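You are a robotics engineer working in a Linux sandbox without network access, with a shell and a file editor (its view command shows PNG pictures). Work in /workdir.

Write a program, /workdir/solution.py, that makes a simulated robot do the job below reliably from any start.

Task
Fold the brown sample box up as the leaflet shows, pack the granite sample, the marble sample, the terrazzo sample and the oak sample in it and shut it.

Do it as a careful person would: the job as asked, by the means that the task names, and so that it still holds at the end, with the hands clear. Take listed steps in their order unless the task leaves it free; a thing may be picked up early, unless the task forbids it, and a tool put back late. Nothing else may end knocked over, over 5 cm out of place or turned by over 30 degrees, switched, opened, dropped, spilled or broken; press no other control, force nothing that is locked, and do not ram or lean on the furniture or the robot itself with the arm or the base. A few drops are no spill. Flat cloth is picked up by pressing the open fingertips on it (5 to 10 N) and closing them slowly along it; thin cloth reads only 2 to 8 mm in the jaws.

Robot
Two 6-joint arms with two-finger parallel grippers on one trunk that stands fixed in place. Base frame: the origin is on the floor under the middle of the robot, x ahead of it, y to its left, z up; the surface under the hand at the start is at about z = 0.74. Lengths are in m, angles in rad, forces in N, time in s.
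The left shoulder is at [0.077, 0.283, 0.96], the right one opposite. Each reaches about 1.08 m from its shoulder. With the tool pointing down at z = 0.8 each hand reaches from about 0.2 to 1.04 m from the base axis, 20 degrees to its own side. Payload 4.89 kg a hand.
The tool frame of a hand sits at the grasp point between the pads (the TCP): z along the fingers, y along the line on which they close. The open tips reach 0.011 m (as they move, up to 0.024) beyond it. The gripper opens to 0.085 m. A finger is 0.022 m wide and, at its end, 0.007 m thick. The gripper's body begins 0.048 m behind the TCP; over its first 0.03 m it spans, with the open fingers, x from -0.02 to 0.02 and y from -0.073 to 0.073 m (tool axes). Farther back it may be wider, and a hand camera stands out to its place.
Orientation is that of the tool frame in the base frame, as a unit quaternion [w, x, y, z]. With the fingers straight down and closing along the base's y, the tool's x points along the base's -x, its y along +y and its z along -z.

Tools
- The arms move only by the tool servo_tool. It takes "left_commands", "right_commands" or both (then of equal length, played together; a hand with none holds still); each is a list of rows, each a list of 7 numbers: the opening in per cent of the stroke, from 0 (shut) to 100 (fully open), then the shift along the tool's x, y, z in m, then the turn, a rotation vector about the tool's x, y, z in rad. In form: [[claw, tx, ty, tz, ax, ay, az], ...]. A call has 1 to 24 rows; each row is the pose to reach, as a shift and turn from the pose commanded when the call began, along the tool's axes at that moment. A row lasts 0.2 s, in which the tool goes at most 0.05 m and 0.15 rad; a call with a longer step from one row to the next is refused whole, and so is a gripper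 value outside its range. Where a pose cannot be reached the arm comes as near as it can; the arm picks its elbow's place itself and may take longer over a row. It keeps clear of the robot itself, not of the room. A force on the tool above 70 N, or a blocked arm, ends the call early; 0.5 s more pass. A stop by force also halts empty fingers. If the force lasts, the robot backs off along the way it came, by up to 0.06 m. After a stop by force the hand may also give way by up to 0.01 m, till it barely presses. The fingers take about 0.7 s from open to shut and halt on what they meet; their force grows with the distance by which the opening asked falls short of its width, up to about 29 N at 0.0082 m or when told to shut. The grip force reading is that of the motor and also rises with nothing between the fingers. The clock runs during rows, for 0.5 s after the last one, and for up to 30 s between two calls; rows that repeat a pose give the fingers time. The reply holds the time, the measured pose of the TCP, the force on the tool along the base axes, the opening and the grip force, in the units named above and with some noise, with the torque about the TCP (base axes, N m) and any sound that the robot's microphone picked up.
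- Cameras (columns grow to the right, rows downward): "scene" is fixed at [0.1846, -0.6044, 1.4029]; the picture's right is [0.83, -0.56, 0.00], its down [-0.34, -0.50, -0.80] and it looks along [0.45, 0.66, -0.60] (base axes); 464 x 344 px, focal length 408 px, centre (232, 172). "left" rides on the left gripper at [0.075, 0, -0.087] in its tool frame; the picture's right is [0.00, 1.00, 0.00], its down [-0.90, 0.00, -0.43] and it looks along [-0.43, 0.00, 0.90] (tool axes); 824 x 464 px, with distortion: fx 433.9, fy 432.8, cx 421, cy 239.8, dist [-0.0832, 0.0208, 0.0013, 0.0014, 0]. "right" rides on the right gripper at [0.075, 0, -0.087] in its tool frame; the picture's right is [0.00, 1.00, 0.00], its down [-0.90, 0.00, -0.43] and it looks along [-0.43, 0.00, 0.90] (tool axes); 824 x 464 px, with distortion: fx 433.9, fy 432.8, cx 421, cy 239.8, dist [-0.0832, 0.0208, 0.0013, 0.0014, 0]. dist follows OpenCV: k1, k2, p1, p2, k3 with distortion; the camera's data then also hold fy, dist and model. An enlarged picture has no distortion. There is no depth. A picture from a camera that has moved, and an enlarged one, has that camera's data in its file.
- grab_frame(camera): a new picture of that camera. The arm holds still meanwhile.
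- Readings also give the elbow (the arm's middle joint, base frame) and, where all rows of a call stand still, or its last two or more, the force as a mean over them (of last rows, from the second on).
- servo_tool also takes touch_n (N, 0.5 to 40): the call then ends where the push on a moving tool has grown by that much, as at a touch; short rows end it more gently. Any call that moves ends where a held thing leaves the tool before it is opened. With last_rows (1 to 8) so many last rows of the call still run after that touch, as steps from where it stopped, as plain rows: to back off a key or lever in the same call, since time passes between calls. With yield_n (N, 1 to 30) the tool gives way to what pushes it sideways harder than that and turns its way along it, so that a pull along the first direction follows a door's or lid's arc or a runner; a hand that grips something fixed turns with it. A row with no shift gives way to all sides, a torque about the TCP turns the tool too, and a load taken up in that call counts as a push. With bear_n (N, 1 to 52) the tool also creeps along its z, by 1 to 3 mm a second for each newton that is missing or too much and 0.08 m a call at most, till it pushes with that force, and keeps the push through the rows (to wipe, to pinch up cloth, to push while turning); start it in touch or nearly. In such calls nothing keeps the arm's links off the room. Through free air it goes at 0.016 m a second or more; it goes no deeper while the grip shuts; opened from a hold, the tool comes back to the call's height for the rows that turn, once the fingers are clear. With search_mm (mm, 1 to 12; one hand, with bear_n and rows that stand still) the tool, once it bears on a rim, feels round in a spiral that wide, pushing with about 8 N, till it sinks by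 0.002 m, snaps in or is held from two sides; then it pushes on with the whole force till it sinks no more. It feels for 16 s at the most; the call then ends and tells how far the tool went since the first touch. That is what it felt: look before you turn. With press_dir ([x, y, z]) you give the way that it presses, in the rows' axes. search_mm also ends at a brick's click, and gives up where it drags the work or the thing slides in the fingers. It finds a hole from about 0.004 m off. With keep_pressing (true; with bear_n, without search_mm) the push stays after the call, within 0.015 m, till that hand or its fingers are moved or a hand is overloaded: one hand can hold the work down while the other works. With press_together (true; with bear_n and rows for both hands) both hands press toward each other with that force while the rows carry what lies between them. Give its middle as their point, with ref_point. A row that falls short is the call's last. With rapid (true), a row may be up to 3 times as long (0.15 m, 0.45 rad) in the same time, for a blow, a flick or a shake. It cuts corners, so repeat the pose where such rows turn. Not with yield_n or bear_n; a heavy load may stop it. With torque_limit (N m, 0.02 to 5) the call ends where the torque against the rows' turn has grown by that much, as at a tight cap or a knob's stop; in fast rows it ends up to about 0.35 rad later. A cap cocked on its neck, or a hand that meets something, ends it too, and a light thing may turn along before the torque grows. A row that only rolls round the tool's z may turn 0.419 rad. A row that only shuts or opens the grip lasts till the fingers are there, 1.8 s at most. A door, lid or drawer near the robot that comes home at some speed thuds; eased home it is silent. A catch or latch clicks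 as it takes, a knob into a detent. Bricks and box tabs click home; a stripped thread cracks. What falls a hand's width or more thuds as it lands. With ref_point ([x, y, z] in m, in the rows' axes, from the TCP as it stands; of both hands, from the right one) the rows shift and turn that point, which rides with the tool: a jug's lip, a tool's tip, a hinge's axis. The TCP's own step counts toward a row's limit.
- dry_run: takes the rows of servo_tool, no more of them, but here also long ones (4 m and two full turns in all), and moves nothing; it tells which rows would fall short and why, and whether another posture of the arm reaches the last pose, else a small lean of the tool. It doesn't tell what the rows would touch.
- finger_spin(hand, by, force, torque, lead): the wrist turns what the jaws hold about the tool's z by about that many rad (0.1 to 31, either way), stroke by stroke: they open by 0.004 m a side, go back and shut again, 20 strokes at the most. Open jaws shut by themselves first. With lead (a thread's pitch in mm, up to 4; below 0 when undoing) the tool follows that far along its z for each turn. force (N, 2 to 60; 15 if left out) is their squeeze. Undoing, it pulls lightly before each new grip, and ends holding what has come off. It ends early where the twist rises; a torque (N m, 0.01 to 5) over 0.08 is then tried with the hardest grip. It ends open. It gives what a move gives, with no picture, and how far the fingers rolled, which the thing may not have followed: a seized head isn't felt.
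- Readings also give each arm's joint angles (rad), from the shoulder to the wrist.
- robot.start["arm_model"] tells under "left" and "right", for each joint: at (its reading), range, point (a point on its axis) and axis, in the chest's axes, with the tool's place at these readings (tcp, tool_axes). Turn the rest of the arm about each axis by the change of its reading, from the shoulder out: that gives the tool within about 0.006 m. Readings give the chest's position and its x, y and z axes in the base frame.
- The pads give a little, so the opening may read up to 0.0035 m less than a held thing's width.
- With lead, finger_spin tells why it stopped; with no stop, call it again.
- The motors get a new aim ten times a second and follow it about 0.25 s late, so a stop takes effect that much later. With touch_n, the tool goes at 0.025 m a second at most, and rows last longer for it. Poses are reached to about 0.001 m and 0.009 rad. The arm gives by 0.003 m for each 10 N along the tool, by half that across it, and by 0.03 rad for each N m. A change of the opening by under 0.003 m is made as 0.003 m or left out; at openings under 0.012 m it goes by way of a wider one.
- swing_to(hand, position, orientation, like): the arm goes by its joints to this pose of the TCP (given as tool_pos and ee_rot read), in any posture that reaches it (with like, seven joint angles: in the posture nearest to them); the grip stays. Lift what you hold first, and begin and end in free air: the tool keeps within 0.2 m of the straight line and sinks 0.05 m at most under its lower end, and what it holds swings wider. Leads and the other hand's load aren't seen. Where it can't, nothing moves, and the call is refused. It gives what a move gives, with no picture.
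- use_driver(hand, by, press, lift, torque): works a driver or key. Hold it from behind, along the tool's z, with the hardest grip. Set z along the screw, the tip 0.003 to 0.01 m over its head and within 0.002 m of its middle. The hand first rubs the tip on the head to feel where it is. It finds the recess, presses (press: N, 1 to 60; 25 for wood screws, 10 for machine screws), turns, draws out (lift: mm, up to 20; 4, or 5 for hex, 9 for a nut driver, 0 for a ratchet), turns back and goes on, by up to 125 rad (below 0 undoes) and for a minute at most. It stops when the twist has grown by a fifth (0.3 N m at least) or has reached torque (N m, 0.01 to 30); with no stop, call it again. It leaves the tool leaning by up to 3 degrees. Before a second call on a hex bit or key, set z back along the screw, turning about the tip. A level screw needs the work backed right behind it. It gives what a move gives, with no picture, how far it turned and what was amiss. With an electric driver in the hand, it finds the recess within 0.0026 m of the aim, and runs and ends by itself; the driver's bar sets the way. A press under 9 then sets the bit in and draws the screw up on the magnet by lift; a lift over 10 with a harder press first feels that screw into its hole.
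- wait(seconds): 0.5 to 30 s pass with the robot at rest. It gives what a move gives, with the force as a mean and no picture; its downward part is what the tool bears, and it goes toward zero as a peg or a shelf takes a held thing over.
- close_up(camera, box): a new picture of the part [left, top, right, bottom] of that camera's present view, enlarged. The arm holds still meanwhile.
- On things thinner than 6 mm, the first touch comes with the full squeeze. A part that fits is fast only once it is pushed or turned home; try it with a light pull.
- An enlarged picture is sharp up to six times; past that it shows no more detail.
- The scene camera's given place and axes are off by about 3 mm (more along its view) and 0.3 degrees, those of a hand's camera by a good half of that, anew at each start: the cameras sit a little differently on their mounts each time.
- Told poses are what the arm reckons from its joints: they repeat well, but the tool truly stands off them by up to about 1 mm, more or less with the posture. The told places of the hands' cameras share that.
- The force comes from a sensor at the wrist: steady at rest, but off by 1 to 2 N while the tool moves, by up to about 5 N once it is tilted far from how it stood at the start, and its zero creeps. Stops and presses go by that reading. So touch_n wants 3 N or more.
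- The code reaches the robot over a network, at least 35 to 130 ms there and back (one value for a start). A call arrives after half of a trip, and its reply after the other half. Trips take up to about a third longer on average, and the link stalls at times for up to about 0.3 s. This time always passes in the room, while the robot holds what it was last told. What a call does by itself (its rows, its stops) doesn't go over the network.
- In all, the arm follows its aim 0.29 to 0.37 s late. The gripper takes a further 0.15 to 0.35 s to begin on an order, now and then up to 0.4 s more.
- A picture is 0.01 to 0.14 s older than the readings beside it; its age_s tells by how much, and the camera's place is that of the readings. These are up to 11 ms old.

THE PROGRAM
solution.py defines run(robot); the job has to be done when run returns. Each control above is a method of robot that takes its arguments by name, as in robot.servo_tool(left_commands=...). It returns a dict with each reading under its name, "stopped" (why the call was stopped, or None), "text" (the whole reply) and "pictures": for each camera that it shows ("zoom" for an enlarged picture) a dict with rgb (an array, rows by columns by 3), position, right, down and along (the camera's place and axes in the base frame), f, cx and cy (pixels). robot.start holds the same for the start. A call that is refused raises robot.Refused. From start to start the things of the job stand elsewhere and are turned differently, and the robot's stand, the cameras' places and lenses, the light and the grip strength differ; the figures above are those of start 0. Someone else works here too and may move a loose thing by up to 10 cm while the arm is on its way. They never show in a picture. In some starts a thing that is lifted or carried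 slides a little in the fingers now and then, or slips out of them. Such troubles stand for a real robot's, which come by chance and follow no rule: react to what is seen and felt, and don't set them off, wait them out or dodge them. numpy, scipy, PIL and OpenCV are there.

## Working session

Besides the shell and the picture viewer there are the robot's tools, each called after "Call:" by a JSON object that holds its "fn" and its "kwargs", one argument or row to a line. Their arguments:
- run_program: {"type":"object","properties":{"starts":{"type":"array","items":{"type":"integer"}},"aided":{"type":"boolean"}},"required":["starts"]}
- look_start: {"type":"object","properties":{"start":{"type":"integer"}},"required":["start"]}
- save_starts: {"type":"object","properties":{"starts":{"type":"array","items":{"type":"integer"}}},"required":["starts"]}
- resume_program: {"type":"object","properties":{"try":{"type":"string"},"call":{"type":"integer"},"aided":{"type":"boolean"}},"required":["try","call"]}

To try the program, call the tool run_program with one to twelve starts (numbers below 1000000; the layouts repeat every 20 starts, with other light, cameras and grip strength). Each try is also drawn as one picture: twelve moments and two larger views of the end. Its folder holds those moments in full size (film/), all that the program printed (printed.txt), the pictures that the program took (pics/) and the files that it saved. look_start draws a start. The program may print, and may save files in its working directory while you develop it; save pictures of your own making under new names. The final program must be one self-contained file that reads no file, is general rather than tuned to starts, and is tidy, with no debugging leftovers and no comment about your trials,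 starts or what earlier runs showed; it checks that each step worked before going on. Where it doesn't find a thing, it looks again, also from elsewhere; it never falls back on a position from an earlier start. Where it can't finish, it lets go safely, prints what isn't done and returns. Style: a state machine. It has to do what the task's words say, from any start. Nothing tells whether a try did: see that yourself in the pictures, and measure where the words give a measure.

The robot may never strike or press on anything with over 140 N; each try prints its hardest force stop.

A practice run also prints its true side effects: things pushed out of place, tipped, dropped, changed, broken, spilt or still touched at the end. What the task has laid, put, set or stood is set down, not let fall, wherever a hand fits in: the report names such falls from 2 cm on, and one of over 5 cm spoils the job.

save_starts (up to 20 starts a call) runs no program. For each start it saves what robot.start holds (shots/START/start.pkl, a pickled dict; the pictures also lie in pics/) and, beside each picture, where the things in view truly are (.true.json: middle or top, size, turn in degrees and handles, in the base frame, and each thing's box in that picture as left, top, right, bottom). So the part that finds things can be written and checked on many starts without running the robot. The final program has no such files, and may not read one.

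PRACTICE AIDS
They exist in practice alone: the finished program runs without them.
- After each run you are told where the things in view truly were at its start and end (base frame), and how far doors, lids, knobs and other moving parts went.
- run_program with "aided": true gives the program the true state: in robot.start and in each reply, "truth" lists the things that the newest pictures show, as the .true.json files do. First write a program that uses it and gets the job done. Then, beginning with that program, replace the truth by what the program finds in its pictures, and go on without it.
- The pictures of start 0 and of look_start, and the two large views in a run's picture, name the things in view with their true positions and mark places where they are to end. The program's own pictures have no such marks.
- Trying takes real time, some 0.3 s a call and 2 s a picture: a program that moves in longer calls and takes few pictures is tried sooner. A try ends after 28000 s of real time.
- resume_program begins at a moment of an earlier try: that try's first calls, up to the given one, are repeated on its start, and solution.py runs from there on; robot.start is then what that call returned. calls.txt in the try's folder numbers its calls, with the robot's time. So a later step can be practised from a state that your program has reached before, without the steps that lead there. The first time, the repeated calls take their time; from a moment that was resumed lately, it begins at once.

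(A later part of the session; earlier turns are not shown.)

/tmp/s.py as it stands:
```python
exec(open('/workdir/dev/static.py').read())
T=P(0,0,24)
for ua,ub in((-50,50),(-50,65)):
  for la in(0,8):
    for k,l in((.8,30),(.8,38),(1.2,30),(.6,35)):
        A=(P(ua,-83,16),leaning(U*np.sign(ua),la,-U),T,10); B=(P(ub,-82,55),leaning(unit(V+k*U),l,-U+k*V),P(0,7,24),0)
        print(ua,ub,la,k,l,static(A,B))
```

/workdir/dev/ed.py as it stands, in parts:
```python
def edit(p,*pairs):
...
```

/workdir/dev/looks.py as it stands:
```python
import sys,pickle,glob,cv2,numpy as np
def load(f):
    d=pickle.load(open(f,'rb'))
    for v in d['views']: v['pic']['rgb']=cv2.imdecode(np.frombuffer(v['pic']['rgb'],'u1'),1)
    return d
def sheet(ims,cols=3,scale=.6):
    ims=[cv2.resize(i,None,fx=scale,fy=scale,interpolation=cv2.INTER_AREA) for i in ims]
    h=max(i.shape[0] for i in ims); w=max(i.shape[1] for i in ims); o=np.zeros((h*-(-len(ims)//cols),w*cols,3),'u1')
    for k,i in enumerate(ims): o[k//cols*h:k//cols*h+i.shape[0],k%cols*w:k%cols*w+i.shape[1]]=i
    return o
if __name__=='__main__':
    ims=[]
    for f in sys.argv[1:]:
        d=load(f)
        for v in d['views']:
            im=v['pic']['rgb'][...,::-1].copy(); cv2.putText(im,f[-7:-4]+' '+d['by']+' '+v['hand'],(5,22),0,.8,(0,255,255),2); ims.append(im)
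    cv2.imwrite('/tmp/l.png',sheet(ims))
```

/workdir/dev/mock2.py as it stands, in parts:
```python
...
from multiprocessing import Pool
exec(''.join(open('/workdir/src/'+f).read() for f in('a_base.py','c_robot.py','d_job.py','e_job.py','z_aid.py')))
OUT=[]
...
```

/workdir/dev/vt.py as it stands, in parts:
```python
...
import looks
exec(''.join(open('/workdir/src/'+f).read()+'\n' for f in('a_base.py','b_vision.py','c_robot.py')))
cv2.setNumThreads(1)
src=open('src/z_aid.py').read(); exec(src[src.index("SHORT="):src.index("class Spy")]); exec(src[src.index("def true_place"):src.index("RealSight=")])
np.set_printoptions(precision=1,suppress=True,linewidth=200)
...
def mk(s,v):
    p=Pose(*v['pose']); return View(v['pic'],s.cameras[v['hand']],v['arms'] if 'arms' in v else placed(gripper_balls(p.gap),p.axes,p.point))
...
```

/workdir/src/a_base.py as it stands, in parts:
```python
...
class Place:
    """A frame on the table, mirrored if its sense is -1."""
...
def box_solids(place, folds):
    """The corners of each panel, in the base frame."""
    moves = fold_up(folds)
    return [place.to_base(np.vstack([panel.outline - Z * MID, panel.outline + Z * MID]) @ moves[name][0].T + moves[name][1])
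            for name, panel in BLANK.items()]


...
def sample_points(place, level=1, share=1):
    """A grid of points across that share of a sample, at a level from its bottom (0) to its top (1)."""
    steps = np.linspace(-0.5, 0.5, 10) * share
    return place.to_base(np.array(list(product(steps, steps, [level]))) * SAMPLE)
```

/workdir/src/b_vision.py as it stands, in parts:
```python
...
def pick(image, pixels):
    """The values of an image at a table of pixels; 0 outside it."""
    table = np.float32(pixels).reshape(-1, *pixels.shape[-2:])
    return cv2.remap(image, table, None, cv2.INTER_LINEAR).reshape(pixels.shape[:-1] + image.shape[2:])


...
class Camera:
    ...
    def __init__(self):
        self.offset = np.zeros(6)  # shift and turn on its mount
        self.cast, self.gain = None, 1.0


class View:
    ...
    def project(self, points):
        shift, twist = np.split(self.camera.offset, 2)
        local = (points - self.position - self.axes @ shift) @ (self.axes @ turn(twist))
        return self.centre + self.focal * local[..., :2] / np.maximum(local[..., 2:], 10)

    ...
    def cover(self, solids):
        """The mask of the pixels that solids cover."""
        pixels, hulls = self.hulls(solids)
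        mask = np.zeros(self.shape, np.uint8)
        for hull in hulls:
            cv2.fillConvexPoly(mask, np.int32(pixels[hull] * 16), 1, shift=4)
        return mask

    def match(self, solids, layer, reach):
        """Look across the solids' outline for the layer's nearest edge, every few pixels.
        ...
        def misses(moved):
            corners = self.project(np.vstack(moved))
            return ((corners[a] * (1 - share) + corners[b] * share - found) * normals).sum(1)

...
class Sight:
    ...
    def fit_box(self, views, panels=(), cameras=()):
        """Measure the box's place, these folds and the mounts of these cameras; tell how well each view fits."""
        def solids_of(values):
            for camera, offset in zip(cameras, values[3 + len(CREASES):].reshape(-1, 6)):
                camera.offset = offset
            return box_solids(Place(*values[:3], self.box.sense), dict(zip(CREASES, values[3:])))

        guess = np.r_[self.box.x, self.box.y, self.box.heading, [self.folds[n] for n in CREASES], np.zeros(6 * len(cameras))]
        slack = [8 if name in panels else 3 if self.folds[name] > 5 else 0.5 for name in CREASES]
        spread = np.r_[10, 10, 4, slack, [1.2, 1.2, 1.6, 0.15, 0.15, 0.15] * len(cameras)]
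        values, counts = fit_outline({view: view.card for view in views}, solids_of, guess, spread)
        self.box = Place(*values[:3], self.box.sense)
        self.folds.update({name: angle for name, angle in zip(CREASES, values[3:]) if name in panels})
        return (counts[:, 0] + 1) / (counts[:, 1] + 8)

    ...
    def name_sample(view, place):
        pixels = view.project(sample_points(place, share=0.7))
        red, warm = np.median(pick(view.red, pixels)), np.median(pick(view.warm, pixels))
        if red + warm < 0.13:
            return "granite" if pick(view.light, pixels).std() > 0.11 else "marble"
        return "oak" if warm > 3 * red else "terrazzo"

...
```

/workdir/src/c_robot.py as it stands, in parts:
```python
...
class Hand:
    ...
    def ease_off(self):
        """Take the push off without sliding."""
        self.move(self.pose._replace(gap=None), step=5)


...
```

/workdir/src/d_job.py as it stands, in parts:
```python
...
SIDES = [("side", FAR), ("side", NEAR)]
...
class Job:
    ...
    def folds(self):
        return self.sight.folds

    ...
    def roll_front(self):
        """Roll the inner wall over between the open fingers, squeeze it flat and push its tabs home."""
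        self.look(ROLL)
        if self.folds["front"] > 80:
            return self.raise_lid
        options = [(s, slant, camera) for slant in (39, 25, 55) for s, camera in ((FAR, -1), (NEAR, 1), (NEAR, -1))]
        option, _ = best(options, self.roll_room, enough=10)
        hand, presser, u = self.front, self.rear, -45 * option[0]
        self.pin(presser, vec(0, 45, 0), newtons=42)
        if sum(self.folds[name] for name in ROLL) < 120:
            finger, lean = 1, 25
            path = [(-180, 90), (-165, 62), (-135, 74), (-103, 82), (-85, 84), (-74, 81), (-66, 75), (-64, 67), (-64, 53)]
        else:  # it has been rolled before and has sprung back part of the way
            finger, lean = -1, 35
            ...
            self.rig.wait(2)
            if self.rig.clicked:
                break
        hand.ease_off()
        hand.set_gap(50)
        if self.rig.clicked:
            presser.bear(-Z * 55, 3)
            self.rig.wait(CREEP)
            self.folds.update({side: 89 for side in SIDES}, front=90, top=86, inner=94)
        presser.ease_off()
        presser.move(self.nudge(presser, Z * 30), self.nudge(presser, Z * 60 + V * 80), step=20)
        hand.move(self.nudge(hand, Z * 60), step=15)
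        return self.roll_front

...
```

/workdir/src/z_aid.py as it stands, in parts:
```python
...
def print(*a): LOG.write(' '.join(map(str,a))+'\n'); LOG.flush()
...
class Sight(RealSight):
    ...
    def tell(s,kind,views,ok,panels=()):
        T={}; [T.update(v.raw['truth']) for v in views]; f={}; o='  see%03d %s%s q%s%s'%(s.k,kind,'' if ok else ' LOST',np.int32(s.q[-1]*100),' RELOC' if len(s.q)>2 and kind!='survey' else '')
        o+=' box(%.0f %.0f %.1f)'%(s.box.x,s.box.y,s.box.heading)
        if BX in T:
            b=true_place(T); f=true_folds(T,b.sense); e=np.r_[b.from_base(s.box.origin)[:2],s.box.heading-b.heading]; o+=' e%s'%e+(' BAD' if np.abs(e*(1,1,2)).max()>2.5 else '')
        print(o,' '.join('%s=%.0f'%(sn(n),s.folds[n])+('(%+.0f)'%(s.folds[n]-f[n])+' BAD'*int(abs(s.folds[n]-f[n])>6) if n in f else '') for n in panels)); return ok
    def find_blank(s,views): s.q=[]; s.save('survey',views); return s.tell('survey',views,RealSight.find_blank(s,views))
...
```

View /tmp/v001.png

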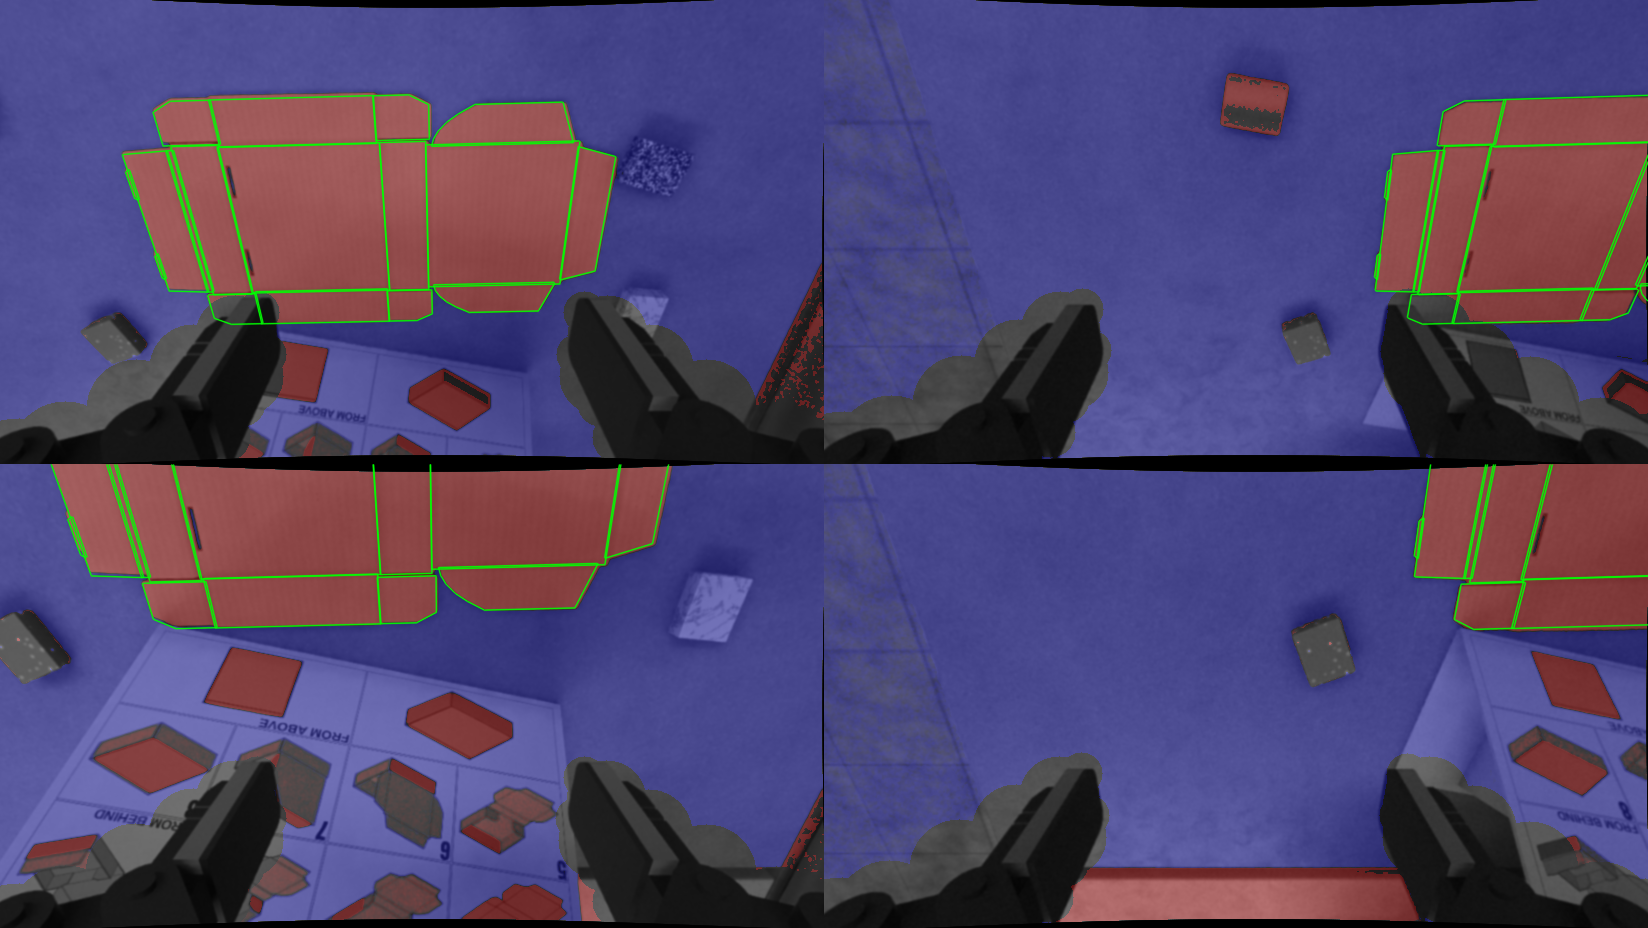

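View /tmp/v030.png

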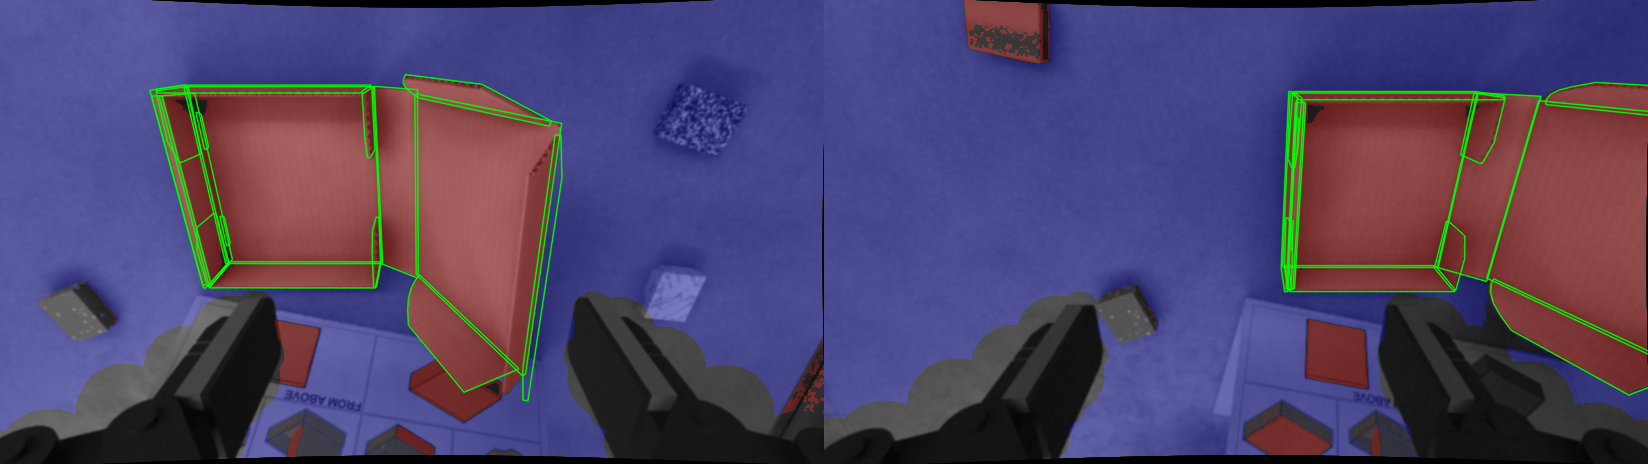

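```bash
cd /workdir && export OMP_NUM_THREADS=1 OPENBLAS_NUM_THREADS=1 && cat > dev/x2.py <<'EOF'
import sys; sys.path.insert(0,'/workdir/dev')
from vt import *
for run in sys.argv[1:]:
    s=Sight(R); ds=[looks.load('runs/%s/look%03d.pkl'%(run,k)) for k in(1,2)]
    a,b=[[mk(s,v) for v in d['views']] for d in ds]
    s.find_blank(a)
    o=run
    for v in a+b:
        sol=box_solids(s.box,s.folds); m,due=v.match(sol,v.card,7); r=m(sol)
        inside=cv2.erode(v.cover(sol),np.ones((15,15)))&v.clear>0; out=(cv2.dilate(v.cover(sol),np.ones((41,41)))-cv2.dilate(v.cover(sol),np.ones((15,15))))&v.clear>0
        print(run,len(r),due,'res mean %.1f sd %.1f'%(r.mean(),r.std()),'warm in %.2f out %.2f light in %.2f out %.2f'%(np.median(v.warm[inside]),np.median(v.warm[out]),np.median(v.light[inside]),np.median(v.light[out])))
EOF
python3 dev/x2.py 034_start10 034_start12 034_start4
```

```text
034_start10 243 243 res mean -1.4 sd 1.6 warm in 0.29 out -0.00 light in 0.18 out 0.09
034_start10 112 113 res mean -0.1 sd 1.0 warm in 0.30 out 0.01 light in 0.03 out -0.07
034_start10 166 171 res mean -0.7 sd 1.9 warm in 0.31 out 0.01 light in 0.03 out -0.17
034_start10 77 78 res mean -2.2 sd 1.4 warm in 0.31 out 0.01 light in -0.09 out -0.10
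034_start10 188 195 res mean -0.9 sd 2.6 warm in 0.30 out -0.00 light in 0.02 out -0.01
034_start10 243 262 res mean -0.9 sd 2.7 warm in 0.29 out 0.00 light in 0.04 out -0.23
034_start10 188 192 res mean -1.1 sd 1.8 warm in 0.30 out 0.01 light in 0.17 out -0.10
034_start10 189 195 res mean -0.8 sd 3.2 warm in 0.31 out 0.02 light in 0.22 out -0.07
034_start10 238 259 res mean -0.6 sd 2.4 warm in 0.31 out 0.01 light in 0.02 out -0.26
034_start10 189 193 res mean -0.5 sd 1.7 warm in 0.31 out 0.01 light in 0.01 out -0.01
034_start12 203 214 res mean -0.4 sd 1.1 warm in 0.27 out -0.00 light in 0.30 out -0.00
034_start12 105 116 res mean -0.4 sd 1.0 warm in 0.28 out 0.01 light in 0.10 out -0.07
034_start12 185 186 res mean 0.3 sd 1.0 warm in 0.27 out -0.01 light in 0.30 out 0.09
034_start12 108 110 res mean -1.5 sd 1.1 warm in 0.29 out 0.01 light in 0.11 out -0.12
034_start12 168 172 res mean -0.1 sd 1.1 warm in 0.27 out -0.00 light in 0.31 out 0.15
034_start12 216 218 res mean 0.4 sd 1.3 warm in 0.27 out -0.00 light in 0.18 out -0.05
034_start12 179 220 res mean 0.1 sd 2.1 warm in 0.28 out 0.00 light in 0.37 out 0.01
034_start12 173 199 res mean -2.4 sd 2.2 warm in 0.29 out 0.01 light in 0.43 out 0.02
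034_start12 213 221 res mean -2.4 sd 1.6 warm in 0.29 out 0.01 light in 0.20 out -0.08
034_start12 165 181 res mean -2.1 sd 1.9 warm in 0.29 out 0.01 light in 0.35 out 0.16
034_start4 205 211 res mean -1.3 sd 2.3 warm in 0.25 out -0.01 light in 0.33 out 0.16
034_start4 194 195 res mean -0.1 sd 1.5 warm in 0.28 out -0.00 light in 0.10 out -0.05
034_start4 105 110 res mean 0.7 sd 1.6 warm in 0.27 out -0.01 light in 0.25 out 0.04
034_start4 122 124 res mean -1.3 sd 1.2 warm in 0.29 out -0.00 light in 0.02 out -0.19
034_start4 162 175 res mean -1.1 sd 2.8 warm in 0.25 out -0.01 light in 0.09 out -0.02
034_start4 215 232 res mean -2.4 sd 1.9 warm in 0.25 out -0.01 light in 0.19 out -0.01
034_start4 195 207 res mean -1.2 sd 2.3 warm in 0.26 out -0.01 light in 0.24 out 0.02
034_start4 207 210 res mean -1.6 sd 1.3 warm in 0.28 out -0.00 light in 0.29 out 0.03
034_start4 227 234 res mean -2.1 sd 1.6 warm in 0.28 out -0.00 light in 0.19 out -0.08
034_start4 145 178 res mean -0.7 sd 3.5 warm in 0.28 out 0.00 light in 0.13 out -0.03
```

```bash
cd /workdir && export OMP_NUM_THREADS=1 OPENBLAS_NUM_THREADS=1 && cp -r src src_bak1 && cat > /tmp/e.py <<'EOF'
import sys; sys.path.insert(0,'dev'); from ed import edit
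edit('b_vision.py',
("self.offset = np.zeros(6)  # shift and turn on its mount","self.offset = np.zeros(7)  # shift and turn on its mount, and the pixels by which blur swells things"),
("shift, twist = np.split(self.camera.offset, 2)","shift, twist = self.camera.offset[:3], self.camera.offset[3:6]"),
("return ((corners[a] * (1 - share) + corners[b] * share - found) * normals).sum(1)","return ((corners[a] * (1 - share) + corners[b] * share - found) * normals).sum(1) + self.camera.offset[6]"),
(".reshape(-1, 6)):",".reshape(-1, 7)):"),
("np.zeros(6 * len(cameras))]","np.zeros(7 * len(cameras))]"),
("[1.2, 1.2, 1.6, 0.15, 0.15, 0.15] * len(cameras)","[1.2, 1.2, 2, 0.15, 0.15, 0.15, 1] * len(cameras)"))
EOF
python3 /tmp/e.py; time timeout 560 python3 dev/vt.py 034_start10 034_start12 034_start4 034_start0 034_start2 034_start6 034_start8 034_start15
```

```text
4_start10 001 s4  e[-2.1 -1.5  0.6] q[29 28 38 15]  3.8s
4_start10 016 f2  e[-0.3 -0.4  0.3] q[97 95] fr=43-3 to=1+7 in=25-2 0.9s
034_start10 mean [-0.4 -0.2  0.2] sd [0.6 0.5 0.1] cams [array([-0.7,  0.8,  2.9, -0.2, -0.1,  0. ,  0.8]), array([ 1.1, -1.1, -1.9,  0. ,  0. , -0.1,  0.7])]
4_start12 016 f2  e[ 0.6 -0.6  0.3] q[76 87] fr=44-5 to=1+7 in=24+2 0.9s
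4_start12 017 f2  e[ 0.8 -0.5  0.3] q[77 87] fr=44-5 to=1+5 in=24+4 0.9s
034_start12 mean [0.5 0.2 0.2] sd [0.5 0.9 0.1] cams [array([-0.6,  1. , -0.4, -0.1, -0. ,  0. ,  0.7]), array([ 0.9, -1.8,  0.7,  0. ,  0. , -0.1,  1.3])]
4_start4 016 f2  e[ 1.1  0.2 -0. ] q[96 96] fr=44-1 to=1+5 in=24-2 1.0s
4_start4 019 f2  e[1.  0.  0.2] q[94 92] fr=90+4 to=80-77 in=99-73 1.0s
034_start4 mean [ 0.8  0.4 -0. ] sd [0.6 0.6 0.2] cams [array([ 0.1,  1. ,  4.8, -0.2,  0.1, -0.1,  0.6]), array([-1. ,  0.4,  2.8, -0.1, -0.1,  0.1,  0.8])]
4_start0 004 f1  e[0.  2.3 0.2] q[85]  0.4s
4_start0 006 f1  e[0.2 2.3 0.1] q[85]  0.4s
4_start0 009 f1  e[0.2 2.3 0.1] q[91]  0.4s
4_start0 017 f2  e[1.2 0.9 0.1] q[94 95] fr=44-1 to=1+6 in=24-4 1.0s
034_start0 mean [0.7 0.6 0.2] sd [0.5 0.8 0.2] cams [array([0.2, 0.1, 0.9, 0. , 0.1, 0.2, 0.9]), array([ 0.8,  0.8,  2.8, -0.1,  0. , -0.1,  0.9])]
4_start2 006 f1  e[-0.6  2.2 -0.1] q[85]  0.4s
4_start2 009 f1  e[-0.4  2.4  0.1] q[90]  0.4s
4_start2 016 f2  e[-0.5  0.7  0.1] q[96 95] fr=44-5 to=1+6 in=24+1 1.0s
034_start2 mean [-0.3  0.9  0. ] sd [0.3 0.7 0.1] cams [array([ 1.1,  0.7,  3.3, -0. ,  0. ,  0.1,  0.8]), array([ 0.5, -0.9,  0. , -0.1,  0.1, -0.1,  0.9])]
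4_start6 019 f2  e[ 0.1 -0.8 -0. ] q[96 94] fr=52-2 to=38+10 in=71-11 1.1s
4_start6 021 f2  e[ 1.1  0.4 -0.1] q[94 89] fr=47-5 to=38+9 in=72-6 1.1s
4_start6 023 f2  e[ 1.   1.2 -0.1] q[94 88] fr=50-4 to=38+6 in=72-3 1.1s
034_start6 mean [ 0.5 -0.1 -0.1] sd [0.4 0.7 0.1] cams [array([ 0.6, -0.8, -0.4, -0. , -0.1, -0. ,  0.5]), array([ 0.1,  1. ,  0.5, -0.1,  0.1,  0. ,  1. ])]
4_start8 001 s4  e[ 2.3 -1.  -0. ] q[95 95 92 94]  4.2s
4_start8 019 f2  e[-0.4 -0.2 -0.5] q[89 94] fr=90+5 to=81-80 in=98-72 1.0s
4_start8 021 f2  e[-0.3  0.7 -0.3] q[94 95] fr=89+0 to=85-5 in=94+4 1.1s
4_start8 023 f2  e[-0.3  0.1 -0. ] q[95 95] fr=89+0 to=89-6 in=90+4 1.1s
034_start8 mean [ 0.1  0.2 -0.1] sd [0.6 0.5 0.1] cams [array([-1.9, -0.6,  0.5, -0. , -0.2, -0.1, -0.5]), array([-1. , -0.5,  0.1,  0.1, -0.1,  0. ,  0.4])]
4_start15 016 f2  e[ 0.4 -0.6  0.2] q[97 96] fr=44-1 to=1+5 in=25-4 1.0s
034_start15 mean [ 0.2 -0.4  0.2] sd [0.5 0.4 0.1] cams [array([-0.7, -0.9, -1.4,  0.1, -0.1, -0. ,  0.4]), array([ 0.4, -0.4, -1.7, -0.1, -0.1, -0. ,  0.5])]
real	1m59.250s
user	3m51.235s
sys	0m3.041s
```

```bash
cd /workdir && export OMP_NUM_THREADS=1 OPENBLAS_NUM_THREADS=1 && cat > dev/x3.py <<'EOF'
import sys; sys.path.insert(0,'/workdir/dev')
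from vt import *
for run in sys.argv[1:]:
    s=Sight(R); fs=sorted(glob.glob('runs/%s/look*.pkl'%run)); o={'granite':[],'marble':[]}
    for f in fs[:2]+fs[3:30:6]:
        d=looks.load(f)
        for raw in d['views']:
            v=mk(s,raw)
            for n in o:
                t=raw['truth'].get(n+' sample')
                if not t: continue
                px=v.project(sample_points(Place(t['centre'][0]*1000,t['centre'][1]*1000,t['yaw']),share=.7))
                if pick(v.clear,px).min()<1: continue
                l=pick(v.light,px); o[n].append((np.median(l),l.std(),np.median(np.abs(l-np.median(l)))))
    print(run,*['%s med %.2f..%.2f sd %.2f..%.2f mad %.2f..%.2f'%(n[0],*np.c_[np.min(x,0),np.max(x,0)].ravel()) for n,x in o.items() if x])
EOF
python3 dev/x3.py 034_start10 034_start12 034_start4 034_start0 034_start2 034_start6 034_start8 034_start15
```

```text
034_start10 g med -0.23..-0.16 sd 0.27..0.30 mad 0.19..0.20 m med 0.44..0.50 sd 0.06..0.07 mad 0.03..0.03
034_start12 g med -0.36..-0.13 sd 0.18..0.32 mad 0.12..0.24 m med 0.13..0.45 sd 0.05..0.49 mad 0.03..0.05
034_start4 g med -0.22..-0.22 sd 0.27..0.27 mad 0.19..0.19 m med 0.24..0.57 sd 0.06..0.06 mad 0.03..0.04
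034_start0 g med -0.21..-0.11 sd 0.17..0.24 mad 0.12..0.17 m med 0.31..0.58 sd 0.06..0.09 mad 0.03..0.08
034_start2 g med -0.12..-0.02 sd 0.05..0.16 mad 0.04..0.12 m med 0.50..0.55 sd 0.06..0.07 mad 0.03..0.04
034_start6 g med -0.31..-0.23 sd 0.22..0.30 mad 0.15..0.22 m med 0.29..0.53 sd 0.06..0.08 mad 0.03..0.04
034_start8 g med -0.21..-0.21 sd 0.23..0.23 mad 0.18..0.18 m med 0.31..0.53 sd 0.06..0.08 mad 0.03..0.06
034_start15 g med -0.38..-0.20 sd 0.21..0.29 mad 0.15..0.22 m med 0.25..0.53 sd 0.05..0.08 mad 0.03..0.04
```

```bash
cd /workdir && cat > /tmp/e.py <<'EOF'
import sys; sys.path.insert(0,'dev'); from ed import edit
edit('b_vision.py',
('return "granite" if pick(view.light, pixels).std() > 0.11 else "marble"','return "granite" if np.median(pick(view.light, pixels)) < 0.08 else "marble"'))
edit('d_job.py',
('''        if self.folds["front"] > 80:
            return self.raise_lid
''','''        if self.folds["front"] > 80:  # it stays upright only once its tabs have caught
            self.folds.update(dict.fromkeys(SIDES, 89), front=90, top=86, inner=94)
            return self.raise_lid
'''),
('''            self.folds.update({side: 89 for side in SIDES}, front=90, top=86, inner=94)
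        presser.ease_off()''','''            self.folds.update(front=90, top=86, inner=94)
        presser.ease_off()'''))
edit('z_aid.py',("np.int32(s.q[-1]*100)","np.int32(max(s.q,key=sum)*100 if kind=='survey' else s.q[-1]*100)"))
EOF
python3 /tmp/e.py; python3 dev/build.py dev
```

```text
(no output)
```

Call:
{"fn": "run_program", "kwargs": {
  "starts": [4,6,8,15],
  "aided": true
}}

```text
start 4: the program ran to its end; ended at 867 s after 384 calls; force stops 0; side effects: none; picture: runs/035_start4/film.png
truly, at the start (base frame, m): brown sample box middle [0.533, -0.074, 0.741], turned 17.0 degrees; granite sample middle [0.545, 0.325, 0.75], turned 66.0 degrees; brown sample box inside top [0.533, -0.072, 0.743], turned 17.0 degrees; marble sample middle [0.665, 0.159, 0.75], turned 11.0 degrees; terrazzo sample middle [0.471, -0.412, 0.75], turned 117.0 degrees; oak sample middle [0.648, -0.331, 0.75], turned -75.0 degrees; brown sample box right lid wing middle [0.568, 0.168, 0.741], turned to 0.0 degrees (shut 90.0, open 0.0); brown sample box inner wall middle [0.583, -0.233, 0.741], turned to -0.0 degrees (shut 90.0, open 0.0); brown sample box wall top middle [0.575, -0.207, 0.741], turned to -0.0 degrees (shut 90.0, open 0.0); brown sample box front wall middle [0.567, -0.18, 0.741], turned to -0.0 degrees (shut 90.0, open 0.0); brown sample box left front ear middle [0.456, -0.216, 0.741], turned to -0.0 degrees (shut 90.0, open 0.0); brown sample box right back ear middle [0.611, 0.066, 0.741], turned to 0.0 degrees (shut 90.0, open 0.0); brown sample box lid flap middle [0.438, 0.23, 0.741], turned to 0.0 degrees (shut 90.0, open 0.0); brown sample box lid middle [0.468, 0.133, 0.741], turned to 0.0 degrees (shut 90.0,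 open 0.0); brown sample box right front ear middle [0.678, -0.146, 0.741], turned to -0.0 degrees (shut 90.0, open 0.0); brown sample box back wall middle [0.5, 0.032, 0.741], turned to -0.0 degrees (shut 90.0, open 0.0)
truly, at the end (base frame, m): brown sample box middle [0.56, -0.081, 0.741], turned 17.0 degrees; brown sample box lid flap middle [0.589, -0.173, 0.794], turned to 12.1 degrees (shut 90.0, open 0.0); brown sample box wall top middle [0.585, -0.161, 0.79], turned to 93.0 degrees (shut 90.0, open 0.0); brown sample box left front ear middle [0.525, -0.179, 0.766], turned to 89.6 degrees (shut 90.0, open 0.0); brown sample box left back ear middle [0.475, -0.02, 0.766], turned to 89.9 degrees (shut 90.0, open 0.0); brown sample box lid middle [0.559, -0.076, 0.794], turned to 87.0 degrees (shut 90.0, open 0.0); brown sample box front wall middle [0.586, -0.164, 0.766], turned to 89.4 degrees (shut 90.0, open 0.0); brown sample box back wall middle [0.535, 0.002, 0.766], turned to 90.4 degrees (shut 90.0, open 0.0); brown sample box inner wall middle [0.584, -0.157, 0.766], turned to 86.2 degrees (shut 90.0, open 0.0); brown sample box left lid wing middle [0.476, -0.106, 0.775], turned to 87.8 degrees (shut 90.0, open 0.0); brown sample box left side middle [0.473, -0.108, 0.766], turned to 89.8 degrees (shut 90.0, open 0.0); brown sample box right lid wing middle [0.644, -0.054, 0.775], turned to 87.8 degrees (shut 90.0, open 0.0); brown sample box right side middle [0.648, -0.054, 0.766], turned to 89.7 degrees (shut 90.0, open 0.0); leaflet middle [0.85, -0.046, 0.873], turned -82.0 degrees
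truly, parts that move: brown sample box right lid wing turns from 90 (shut) to 0 (open) degrees: 0 at the start, -0.9 to 106.8 on the way, 87.8 at the end; brown sample box inner wall turns from 90 (shut) to 0 (open) degrees: -0 at the start, -0 to 121.4 on the way, 86.2 at the end; brown sample box wall top turns from 90 (shut) to 0 (open) degrees: -0 at the start, -0 to 95.2 on the way, 93 at the end; brown sample box front wall turns from 90 (shut) to 0 (open) degrees: -0 at the start, -0.1 to 90.8 on the way, 89.4 at the end; brown sample box left front ear turns from 90 (shut) to 0 (open) degrees: -0 at the start, -0 to 150.7 on the way, 89.6 at the end; brown sample box right back ear turns from 90 (shut) to 0 (open) degrees: 0 at the start, -0.1 to 153.2 on the way, 90.1 at the end; brown sample box lid flap turns from 90 (shut) to 0 (open) degrees: 0 at the start, -20.3 to 106.5 on the way, 12.1 at the end; brown sample box lid turns from 90 (shut) to 0 (open) degrees: 0 at the start, -0.8 to 89.8 on the way, 87 at the end
snags 1 end t 866.4 Rfe=90 Lfe=90 Lbe=90 F=89 T=93 I=86 B=90 Lid=87 Fl=12 Lw=88

start 6: the program ran to its end; ended at 915 s after 403 calls; force stops 0; side effects: none; picture: runs/035_start6/film.png
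truly, at the start (base frame, m): brown sample box middle [0.562, 0.185, 0.741], turned 141.0 degrees; granite sample middle [0.683, 0.487, 0.75], turned -27.0 degrees; brown sample box inside top [0.56, 0.183, 0.743], turned 141.0 degrees; marble sample middle [0.77, 0.336, 0.75], turned 165.0 degrees; terrazzo sample middle [0.867, -0.32, 0.75], turned -26.0 degrees; oak sample middle [0.59, -0.308, 0.75], turned 62.0 degrees; brown sample box left lid wing middle [0.504, -0.053, 0.741], turned to 0.0 degrees (shut 90.0, open 0.0); brown sample box inner wall middle [0.667, 0.314, 0.741], turned to -0.0 degrees (shut 90.0, open 0.0); brown sample box wall top middle [0.65, 0.292, 0.741], turned to -0.0 degrees (shut 90.0, open 0.0); brown sample box left back ear middle [0.581, 0.026, 0.741], turned to 0.0 degrees (shut 90.0, open 0.0); brown sample box front wall middle [0.632, 0.271, 0.741], turned to -0.0 degrees (shut 90.0, open 0.0); brown sample box right front ear middle [0.543, 0.345, 0.741], turned to -0.0 degrees (shut 90.0, open 0.0); brown sample box lid middle [0.424, 0.017, 0.741], turned to -0.0 degrees (shut 90.0, open 0.0); brown sample box lid flap middle [0.36, -0.062, 0.741], turned to 0.0 degrees (shut 90.0, open 0.0); brown sample box left front ear middle [0.723, 0.198, 0.741], turned to -0.0 degrees (shut 90.0, open 0.0); brown sample box back wall middle [0.491, 0.099, 0.741], turned to -0.0 degrees (shut 90.0, open 0.0)
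truly, at the end (base frame, m): brown sample box middle [0.577, 0.186, 0.741], turned 143.0 degrees; brown sample box wall top middle [0.627, 0.252, 0.79], turned to 93.3 degrees (shut 90.0, open 0.0); brown sample box right front ear middle [0.578, 0.29, 0.766], turned to 89.6 degrees (shut 90.0, open 0.0); brown sample box right back ear middle [0.476, 0.157, 0.766], turned to 89.4 degrees (shut 90.0, open 0.0); brown sample box lid flap middle [0.622, 0.246, 0.77], turned to 86.8 degrees (shut 90.0, open 0.0); brown sample box back wall middle [0.525, 0.115, 0.766], turned to 87.4 degrees (shut 90.0, open 0.0); brown sample box front wall middle [0.629, 0.255, 0.766], turned to 89.4 degrees (shut 90.0, open 0.0); brown sample box lid middle [0.573, 0.18, 0.79], turned to 92.8 degrees (shut 90.0, open 0.0); brown sample box inner wall middle [0.625, 0.249, 0.766], turned to 85.9 degrees (shut 90.0, open 0.0); brown sample box right lid wing middle [0.505, 0.235, 0.771], turned to 87.8 degrees (shut 90.0, open 0.0); brown sample box right side middle [0.504, 0.241, 0.766], turned to 89.8 degrees (shut 90.0, open 0.0); brown sample box left lid wing middle [0.645, 0.13, 0.771], turned to 87.8 degrees (shut 90.0, open 0.0); brown sample box left side middle [0.651, 0.131, 0.766], turned to 89.5 degrees (shut 90.0, open 0.0)
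truly, parts that move: brown sample box left lid wing turns from 90 (shut) to 0 (open) degrees: 0 at the start, 0 to 107.1 on the way, 87.8 at the end; brown sample box inner wall turns from 90 (shut) to 0 (open) degrees: -0 at the start, -0 to 122.2 on the way, 85.9 at the end; brown sample box wall top turns from 90 (shut) to 0 (open) degrees: -0 at the start, -0 to 95 on the way, 93.3 at the end; brown sample box left back ear turns from 90 (shut) to 0 (open) degrees: 0 at the start, -0.3 to 152.1 on the way, 89.6 at the end; brown sample box front wall turns from 90 (shut) to 0 (open) degrees: -0 at the start, -0.2 to 90.8 on the way, 89.4 at the end; brown sample box right front ear turns from 90 (shut) to 0 (open) degrees: -0 at the start, -1.5 to 150.1 on the way, 89.6 at the end; brown sample box lid turns from 90 (shut) to 0 (open) degrees: -0 at the start, -0.8 to 92.8 on the way, 92.8 at the end; brown sample box lid flap turns from 90 (shut) to 0 (open) degrees: 0 at the start, 0 to 104.2 on the way, 86.8 at the end
snags 1 end t 914.9 Rfe=90 Lfe=90 Rbe=89 F=89 T=93 I=86 B=87 Lid=93 Fl=87 Rw=88

start 8: the program ran to its end; ended at 708 s after 320 calls; force stops 0; side effects: none; picture: runs/035_start8/film.png
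truly, at the start (base frame, m): brown sample box middle [0.556, 0.039, 0.741], turned -150.0 degrees; granite sample middle [0.469, 0.399, 0.75], turned -79.0 degrees; brown sample box inside top [0.557, 0.038, 0.743], turned -150.0 degrees; marble sample middle [0.626, 0.309, 0.75], turned -65.0 degrees; terrazzo sample middle [0.512, -0.379, 0.75], turned -67.0 degrees; oak sample middle [0.679, -0.446, 0.75], turned 89.0 degrees; brown sample box lid flap middle [0.716, -0.236, 0.741], turned to 0.0 degrees (shut 90.0, open 0.0); brown sample box right lid wing middle [0.575, -0.205, 0.741], turned to 0.0 degrees (shut 90.0, open 0.0); brown sample box lid middle [0.665, -0.149, 0.741], turned to 0.0 degrees (shut 90.0, open 0.0); brown sample box left front ear middle [0.6, 0.195, 0.741], turned to -0.0 degrees (shut 90.0, open 0.0); brown sample box left lid wing middle [0.759, -0.098, 0.741], turned to 0.0 degrees (shut 90.0, open 0.0); brown sample box back wall middle [0.612, -0.057, 0.741], turned to -0.0 degrees (shut 90.0, open 0.0); brown sample box right back ear middle [0.511, -0.115, 0.741], turned to 0.0 degrees (shut 90.0, open 0.0); brown sample box inner wall middle [0.472, 0.183, 0.741], turned to 0.0 degrees (shut 90.0, open 0.0); brown sample box wall top middle [0.486, 0.159, 0.741], turned to -0.0 degrees (shut 90.0, open 0.0); brown sample box front wall middle [0.5, 0.135, 0.741], turned to -0.0 degrees (shut 90.0, open 0.0)
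truly, at the end (base frame, m): brown sample box middle [0.576, 0.015, 0.741], turned -149.0 degrees; brown sample box inside top [0.577, 0.014, 0.743], turned -149.0 degrees; marble sample middle [0.626, 0.309, 0.75], turned -65.0 degrees; terrazzo sample middle [0.512, -0.379, 0.75], turned -67.0 degrees; oak sample middle [0.679, -0.446, 0.75], turned 89.0 degrees; brown sample box right front ear middle [0.479, 0.055, 0.766], turned to 89.6 degrees (shut 90.0, open 0.0); brown sample box wall top middle [0.533, 0.087, 0.791], turned to 87.2 degrees (shut 90.0, open 0.0); brown sample box inner wall middle [0.535, 0.084, 0.767], turned to 92.0 degrees (shut 90.0, open 0.0); brown sample box front wall middle [0.531, 0.09, 0.766], turned to 89.4 degrees (shut 90.0, open 0.0); brown sample box right side middle [0.497, -0.032, 0.766], turned to 89.5 degrees (shut 90.0, open 0.0); brown sample box lid flap middle [0.678, -0.154, 0.929], turned to 61.9 degrees (shut 90.0, open 0.0); brown sample box left side middle [0.654, 0.063, 0.766], turned to 90.0 degrees (shut 90.0, open 0.0); brown sample box right back ear middle [0.564, -0.09, 0.766], turned to 88.4 degrees (shut 90.0, open 0.0); brown sample box back wall middle [0.63, -0.075, 0.757], turned to 38.5 degrees (shut 90.0, open 0.0); brown sample box left back ear middle [0.674, -0.023, 0.766], turned to 88.6 degrees (shut 90.0, open 0.0); brown sample box right lid wing middle [0.573, -0.166, 0.854], turned to 62.1 degrees (shut 90.0, open 0.0)
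truly, parts that move: brown sample box lid flap turns from 90 (shut) to 0 (open) degrees: 0 at the start, 0 to 106.4 on the way, 61.9 at the end; brown sample box right lid wing turns from 90 (shut) to 0 (open) degrees: 0 at the start, 0 to 107.6 on the way, 62.1 at the end; brown sample box lid turns from 90 (shut) to 0 (open) degrees: 0 at the start, -0.8 to 46.9 on the way, 20.9 at the end; brown sample box left front ear turns from 90 (shut) to 0 (open) degrees: -0 at the start, -0 to 151.2 on the way, 89.6 at the end; brown sample box left lid wing turns from 90 (shut) to 0 (open) degrees: 0 at the start, -0.6 to 107.2 on the way, 61.9 at the end; brown sample box back wall turns from 90 (shut) to 0 (open) degrees: -0 at the start, -1.3 to 44.3 on the way, 38.5 at the end; brown sample box right back ear turns from 90 (shut) to 0 (open) degrees: 0 at the start, -0.3 to 151.5 on the way, 88.4 at the end; brown sample box inner wall turns from 90 (shut) to 0 (open) degrees: 0 at the start, 0 to 121.5 on the way, 92 at the end
snags 3 end t 708.4 Rs=90 Ls=90 Rfe=90 Lfe=90 Rbe=88 F=89 T=87 I=92 B=38 Fl=62

start 15: the program ran to its end; ended at 886 s after 382 calls; force stops 0; side effects: none; picture: runs/035_start15/film.png
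truly, at the start (base frame, m): brown sample box middle [0.665, 0.019, 0.741], turned 5.0 degrees; granite sample middle [0.643, 0.416, 0.75], turned 177.0 degrees; brown sample box inside top [0.665, 0.021, 0.743], turned 5.0 degrees; marble sample middle [0.775, 0.371, 0.75], turned 29.0 degrees; terrazzo sample middle [0.836, -0.179, 0.75], turned -43.0 degrees; oak sample middle [0.754, -0.315, 0.75], turned -129.0 degrees; brown sample box lid flap middle [0.636, 0.337, 0.741], turned to 0.0 degrees (shut 90.0, open 0.0); brown sample box lid middle [0.645, 0.235, 0.741], turned to 0.0 degrees (shut 90.0, open 0.0); brown sample box right lid wing middle [0.75, 0.248, 0.741], turned to 0.0 degrees (shut 90.0, open 0.0); brown sample box left lid wing middle [0.539, 0.229, 0.741], turned to 0.0 degrees (shut 90.0, open 0.0); brown sample box back wall middle [0.655, 0.13, 0.741], turned to -0.0 degrees (shut 90.0, open 0.0); brown sample box inner wall middle [0.68, -0.147, 0.741], turned to -0.0 degrees (shut 90.0, open 0.0); brown sample box wall top middle [0.678, -0.119, 0.741], turned to -0.0 degrees (shut 90.0, open 0.0); brown sample box right back ear middle [0.77, 0.14, 0.741], turned to 0.0 degrees (shut 90.0, open 0.0); brown sample box front wall middle [0.675, -0.092, 0.741], turned to -0.0 degrees (shut 90.0, open 0.0); brown sample box left back ear middle [0.539, 0.119, 0.741], turned to 0.0 degrees (shut 90.0, open 0.0)
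truly, at the end (base frame, m): brown sample box middle [0.684, 0.026, 0.741], turned 11.0 degrees; brown sample box wall top middle [0.7, -0.056, 0.79], turned to 92.6 degrees (shut 90.0, open 0.0); brown sample box left back ear middle [0.605, 0.096, 0.766], turned to 89.4 degrees (shut 90.0, open 0.0); brown sample box lid flap middle [0.698, -0.047, 0.77], turned to 86.9 degrees (shut 90.0, open 0.0); brown sample box lid middle [0.683, 0.033, 0.79], turned to 92.7 degrees (shut 90.0, open 0.0); brown sample box front wall middle [0.7, -0.059, 0.766], turned to 89.4 degrees (shut 90.0, open 0.0); brown sample box back wall middle [0.667, 0.112, 0.766], turned to 87.4 degrees (shut 90.0, open 0.0); brown sample box inner wall middle [0.699, -0.052, 0.766], turned to 86.6 degrees (shut 90.0, open 0.0); brown sample box left lid wing middle [0.597, 0.014, 0.771], turned to 87.8 degrees (shut 90.0, open 0.0); brown sample box left side middle [0.594, 0.009, 0.766], turned to 89.7 degrees (shut 90.0, open 0.0); brown sample box right lid wing middle [0.769, 0.047, 0.771], turned to 87.8 degrees (shut 90.0, open 0.0); brown sample box right side middle [0.774, 0.044, 0.766], turned to 89.5 degrees (shut 90.0, open 0.0); leaflet middle [0.981, 0.118, 0.873], turned -76.0 degrees
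truly, parts that move: brown sample box lid flap turns from 90 (shut) to 0 (open) degrees: 0 at the start, 0 to 104.6 on the way, 86.9 at the end; brown sample box lid turns from 90 (shut) to 0 (open) degrees: 0 at the start, -0.7 to 92.7 on the way, 92.7 at the end; brown sample box right lid wing turns from 90 (shut) to 0 (open) degrees: 0 at the start, -0.9 to 106.5 on the way, 87.8 at the end; brown sample box left lid wing turns from 90 (shut) to 0 (open) degrees: 0 at the start, 0 to 107.4 on the way, 87.8 at the end; brown sample box back wall turns from 90 (shut) to 0 (open) degrees: -0 at the start, -1.5 to 90.5 on the way, 87.4 at the end; brown sample box inner wall turns from 90 (shut) to 0 (open) degrees: -0 at the start, -0 to 123.2 on the way, 86.6 at the end; brown sample box wall top turns from 90 (shut) to 0 (open) degrees: -0 at the start, -0 to 94.4 on the way, 92.6 at the end; brown sample box right back ear turns from 90 (shut) to 0 (open) degrees: 0 at the start, -0.3 to 151.6 on the way, 89.5 at the end
snags 0 end t 885.2 Rfe=90 Lfe=90 Lbe=89 F=89 T=93 I=87 B=87 Lid=93 Fl=87 Lw=88
```

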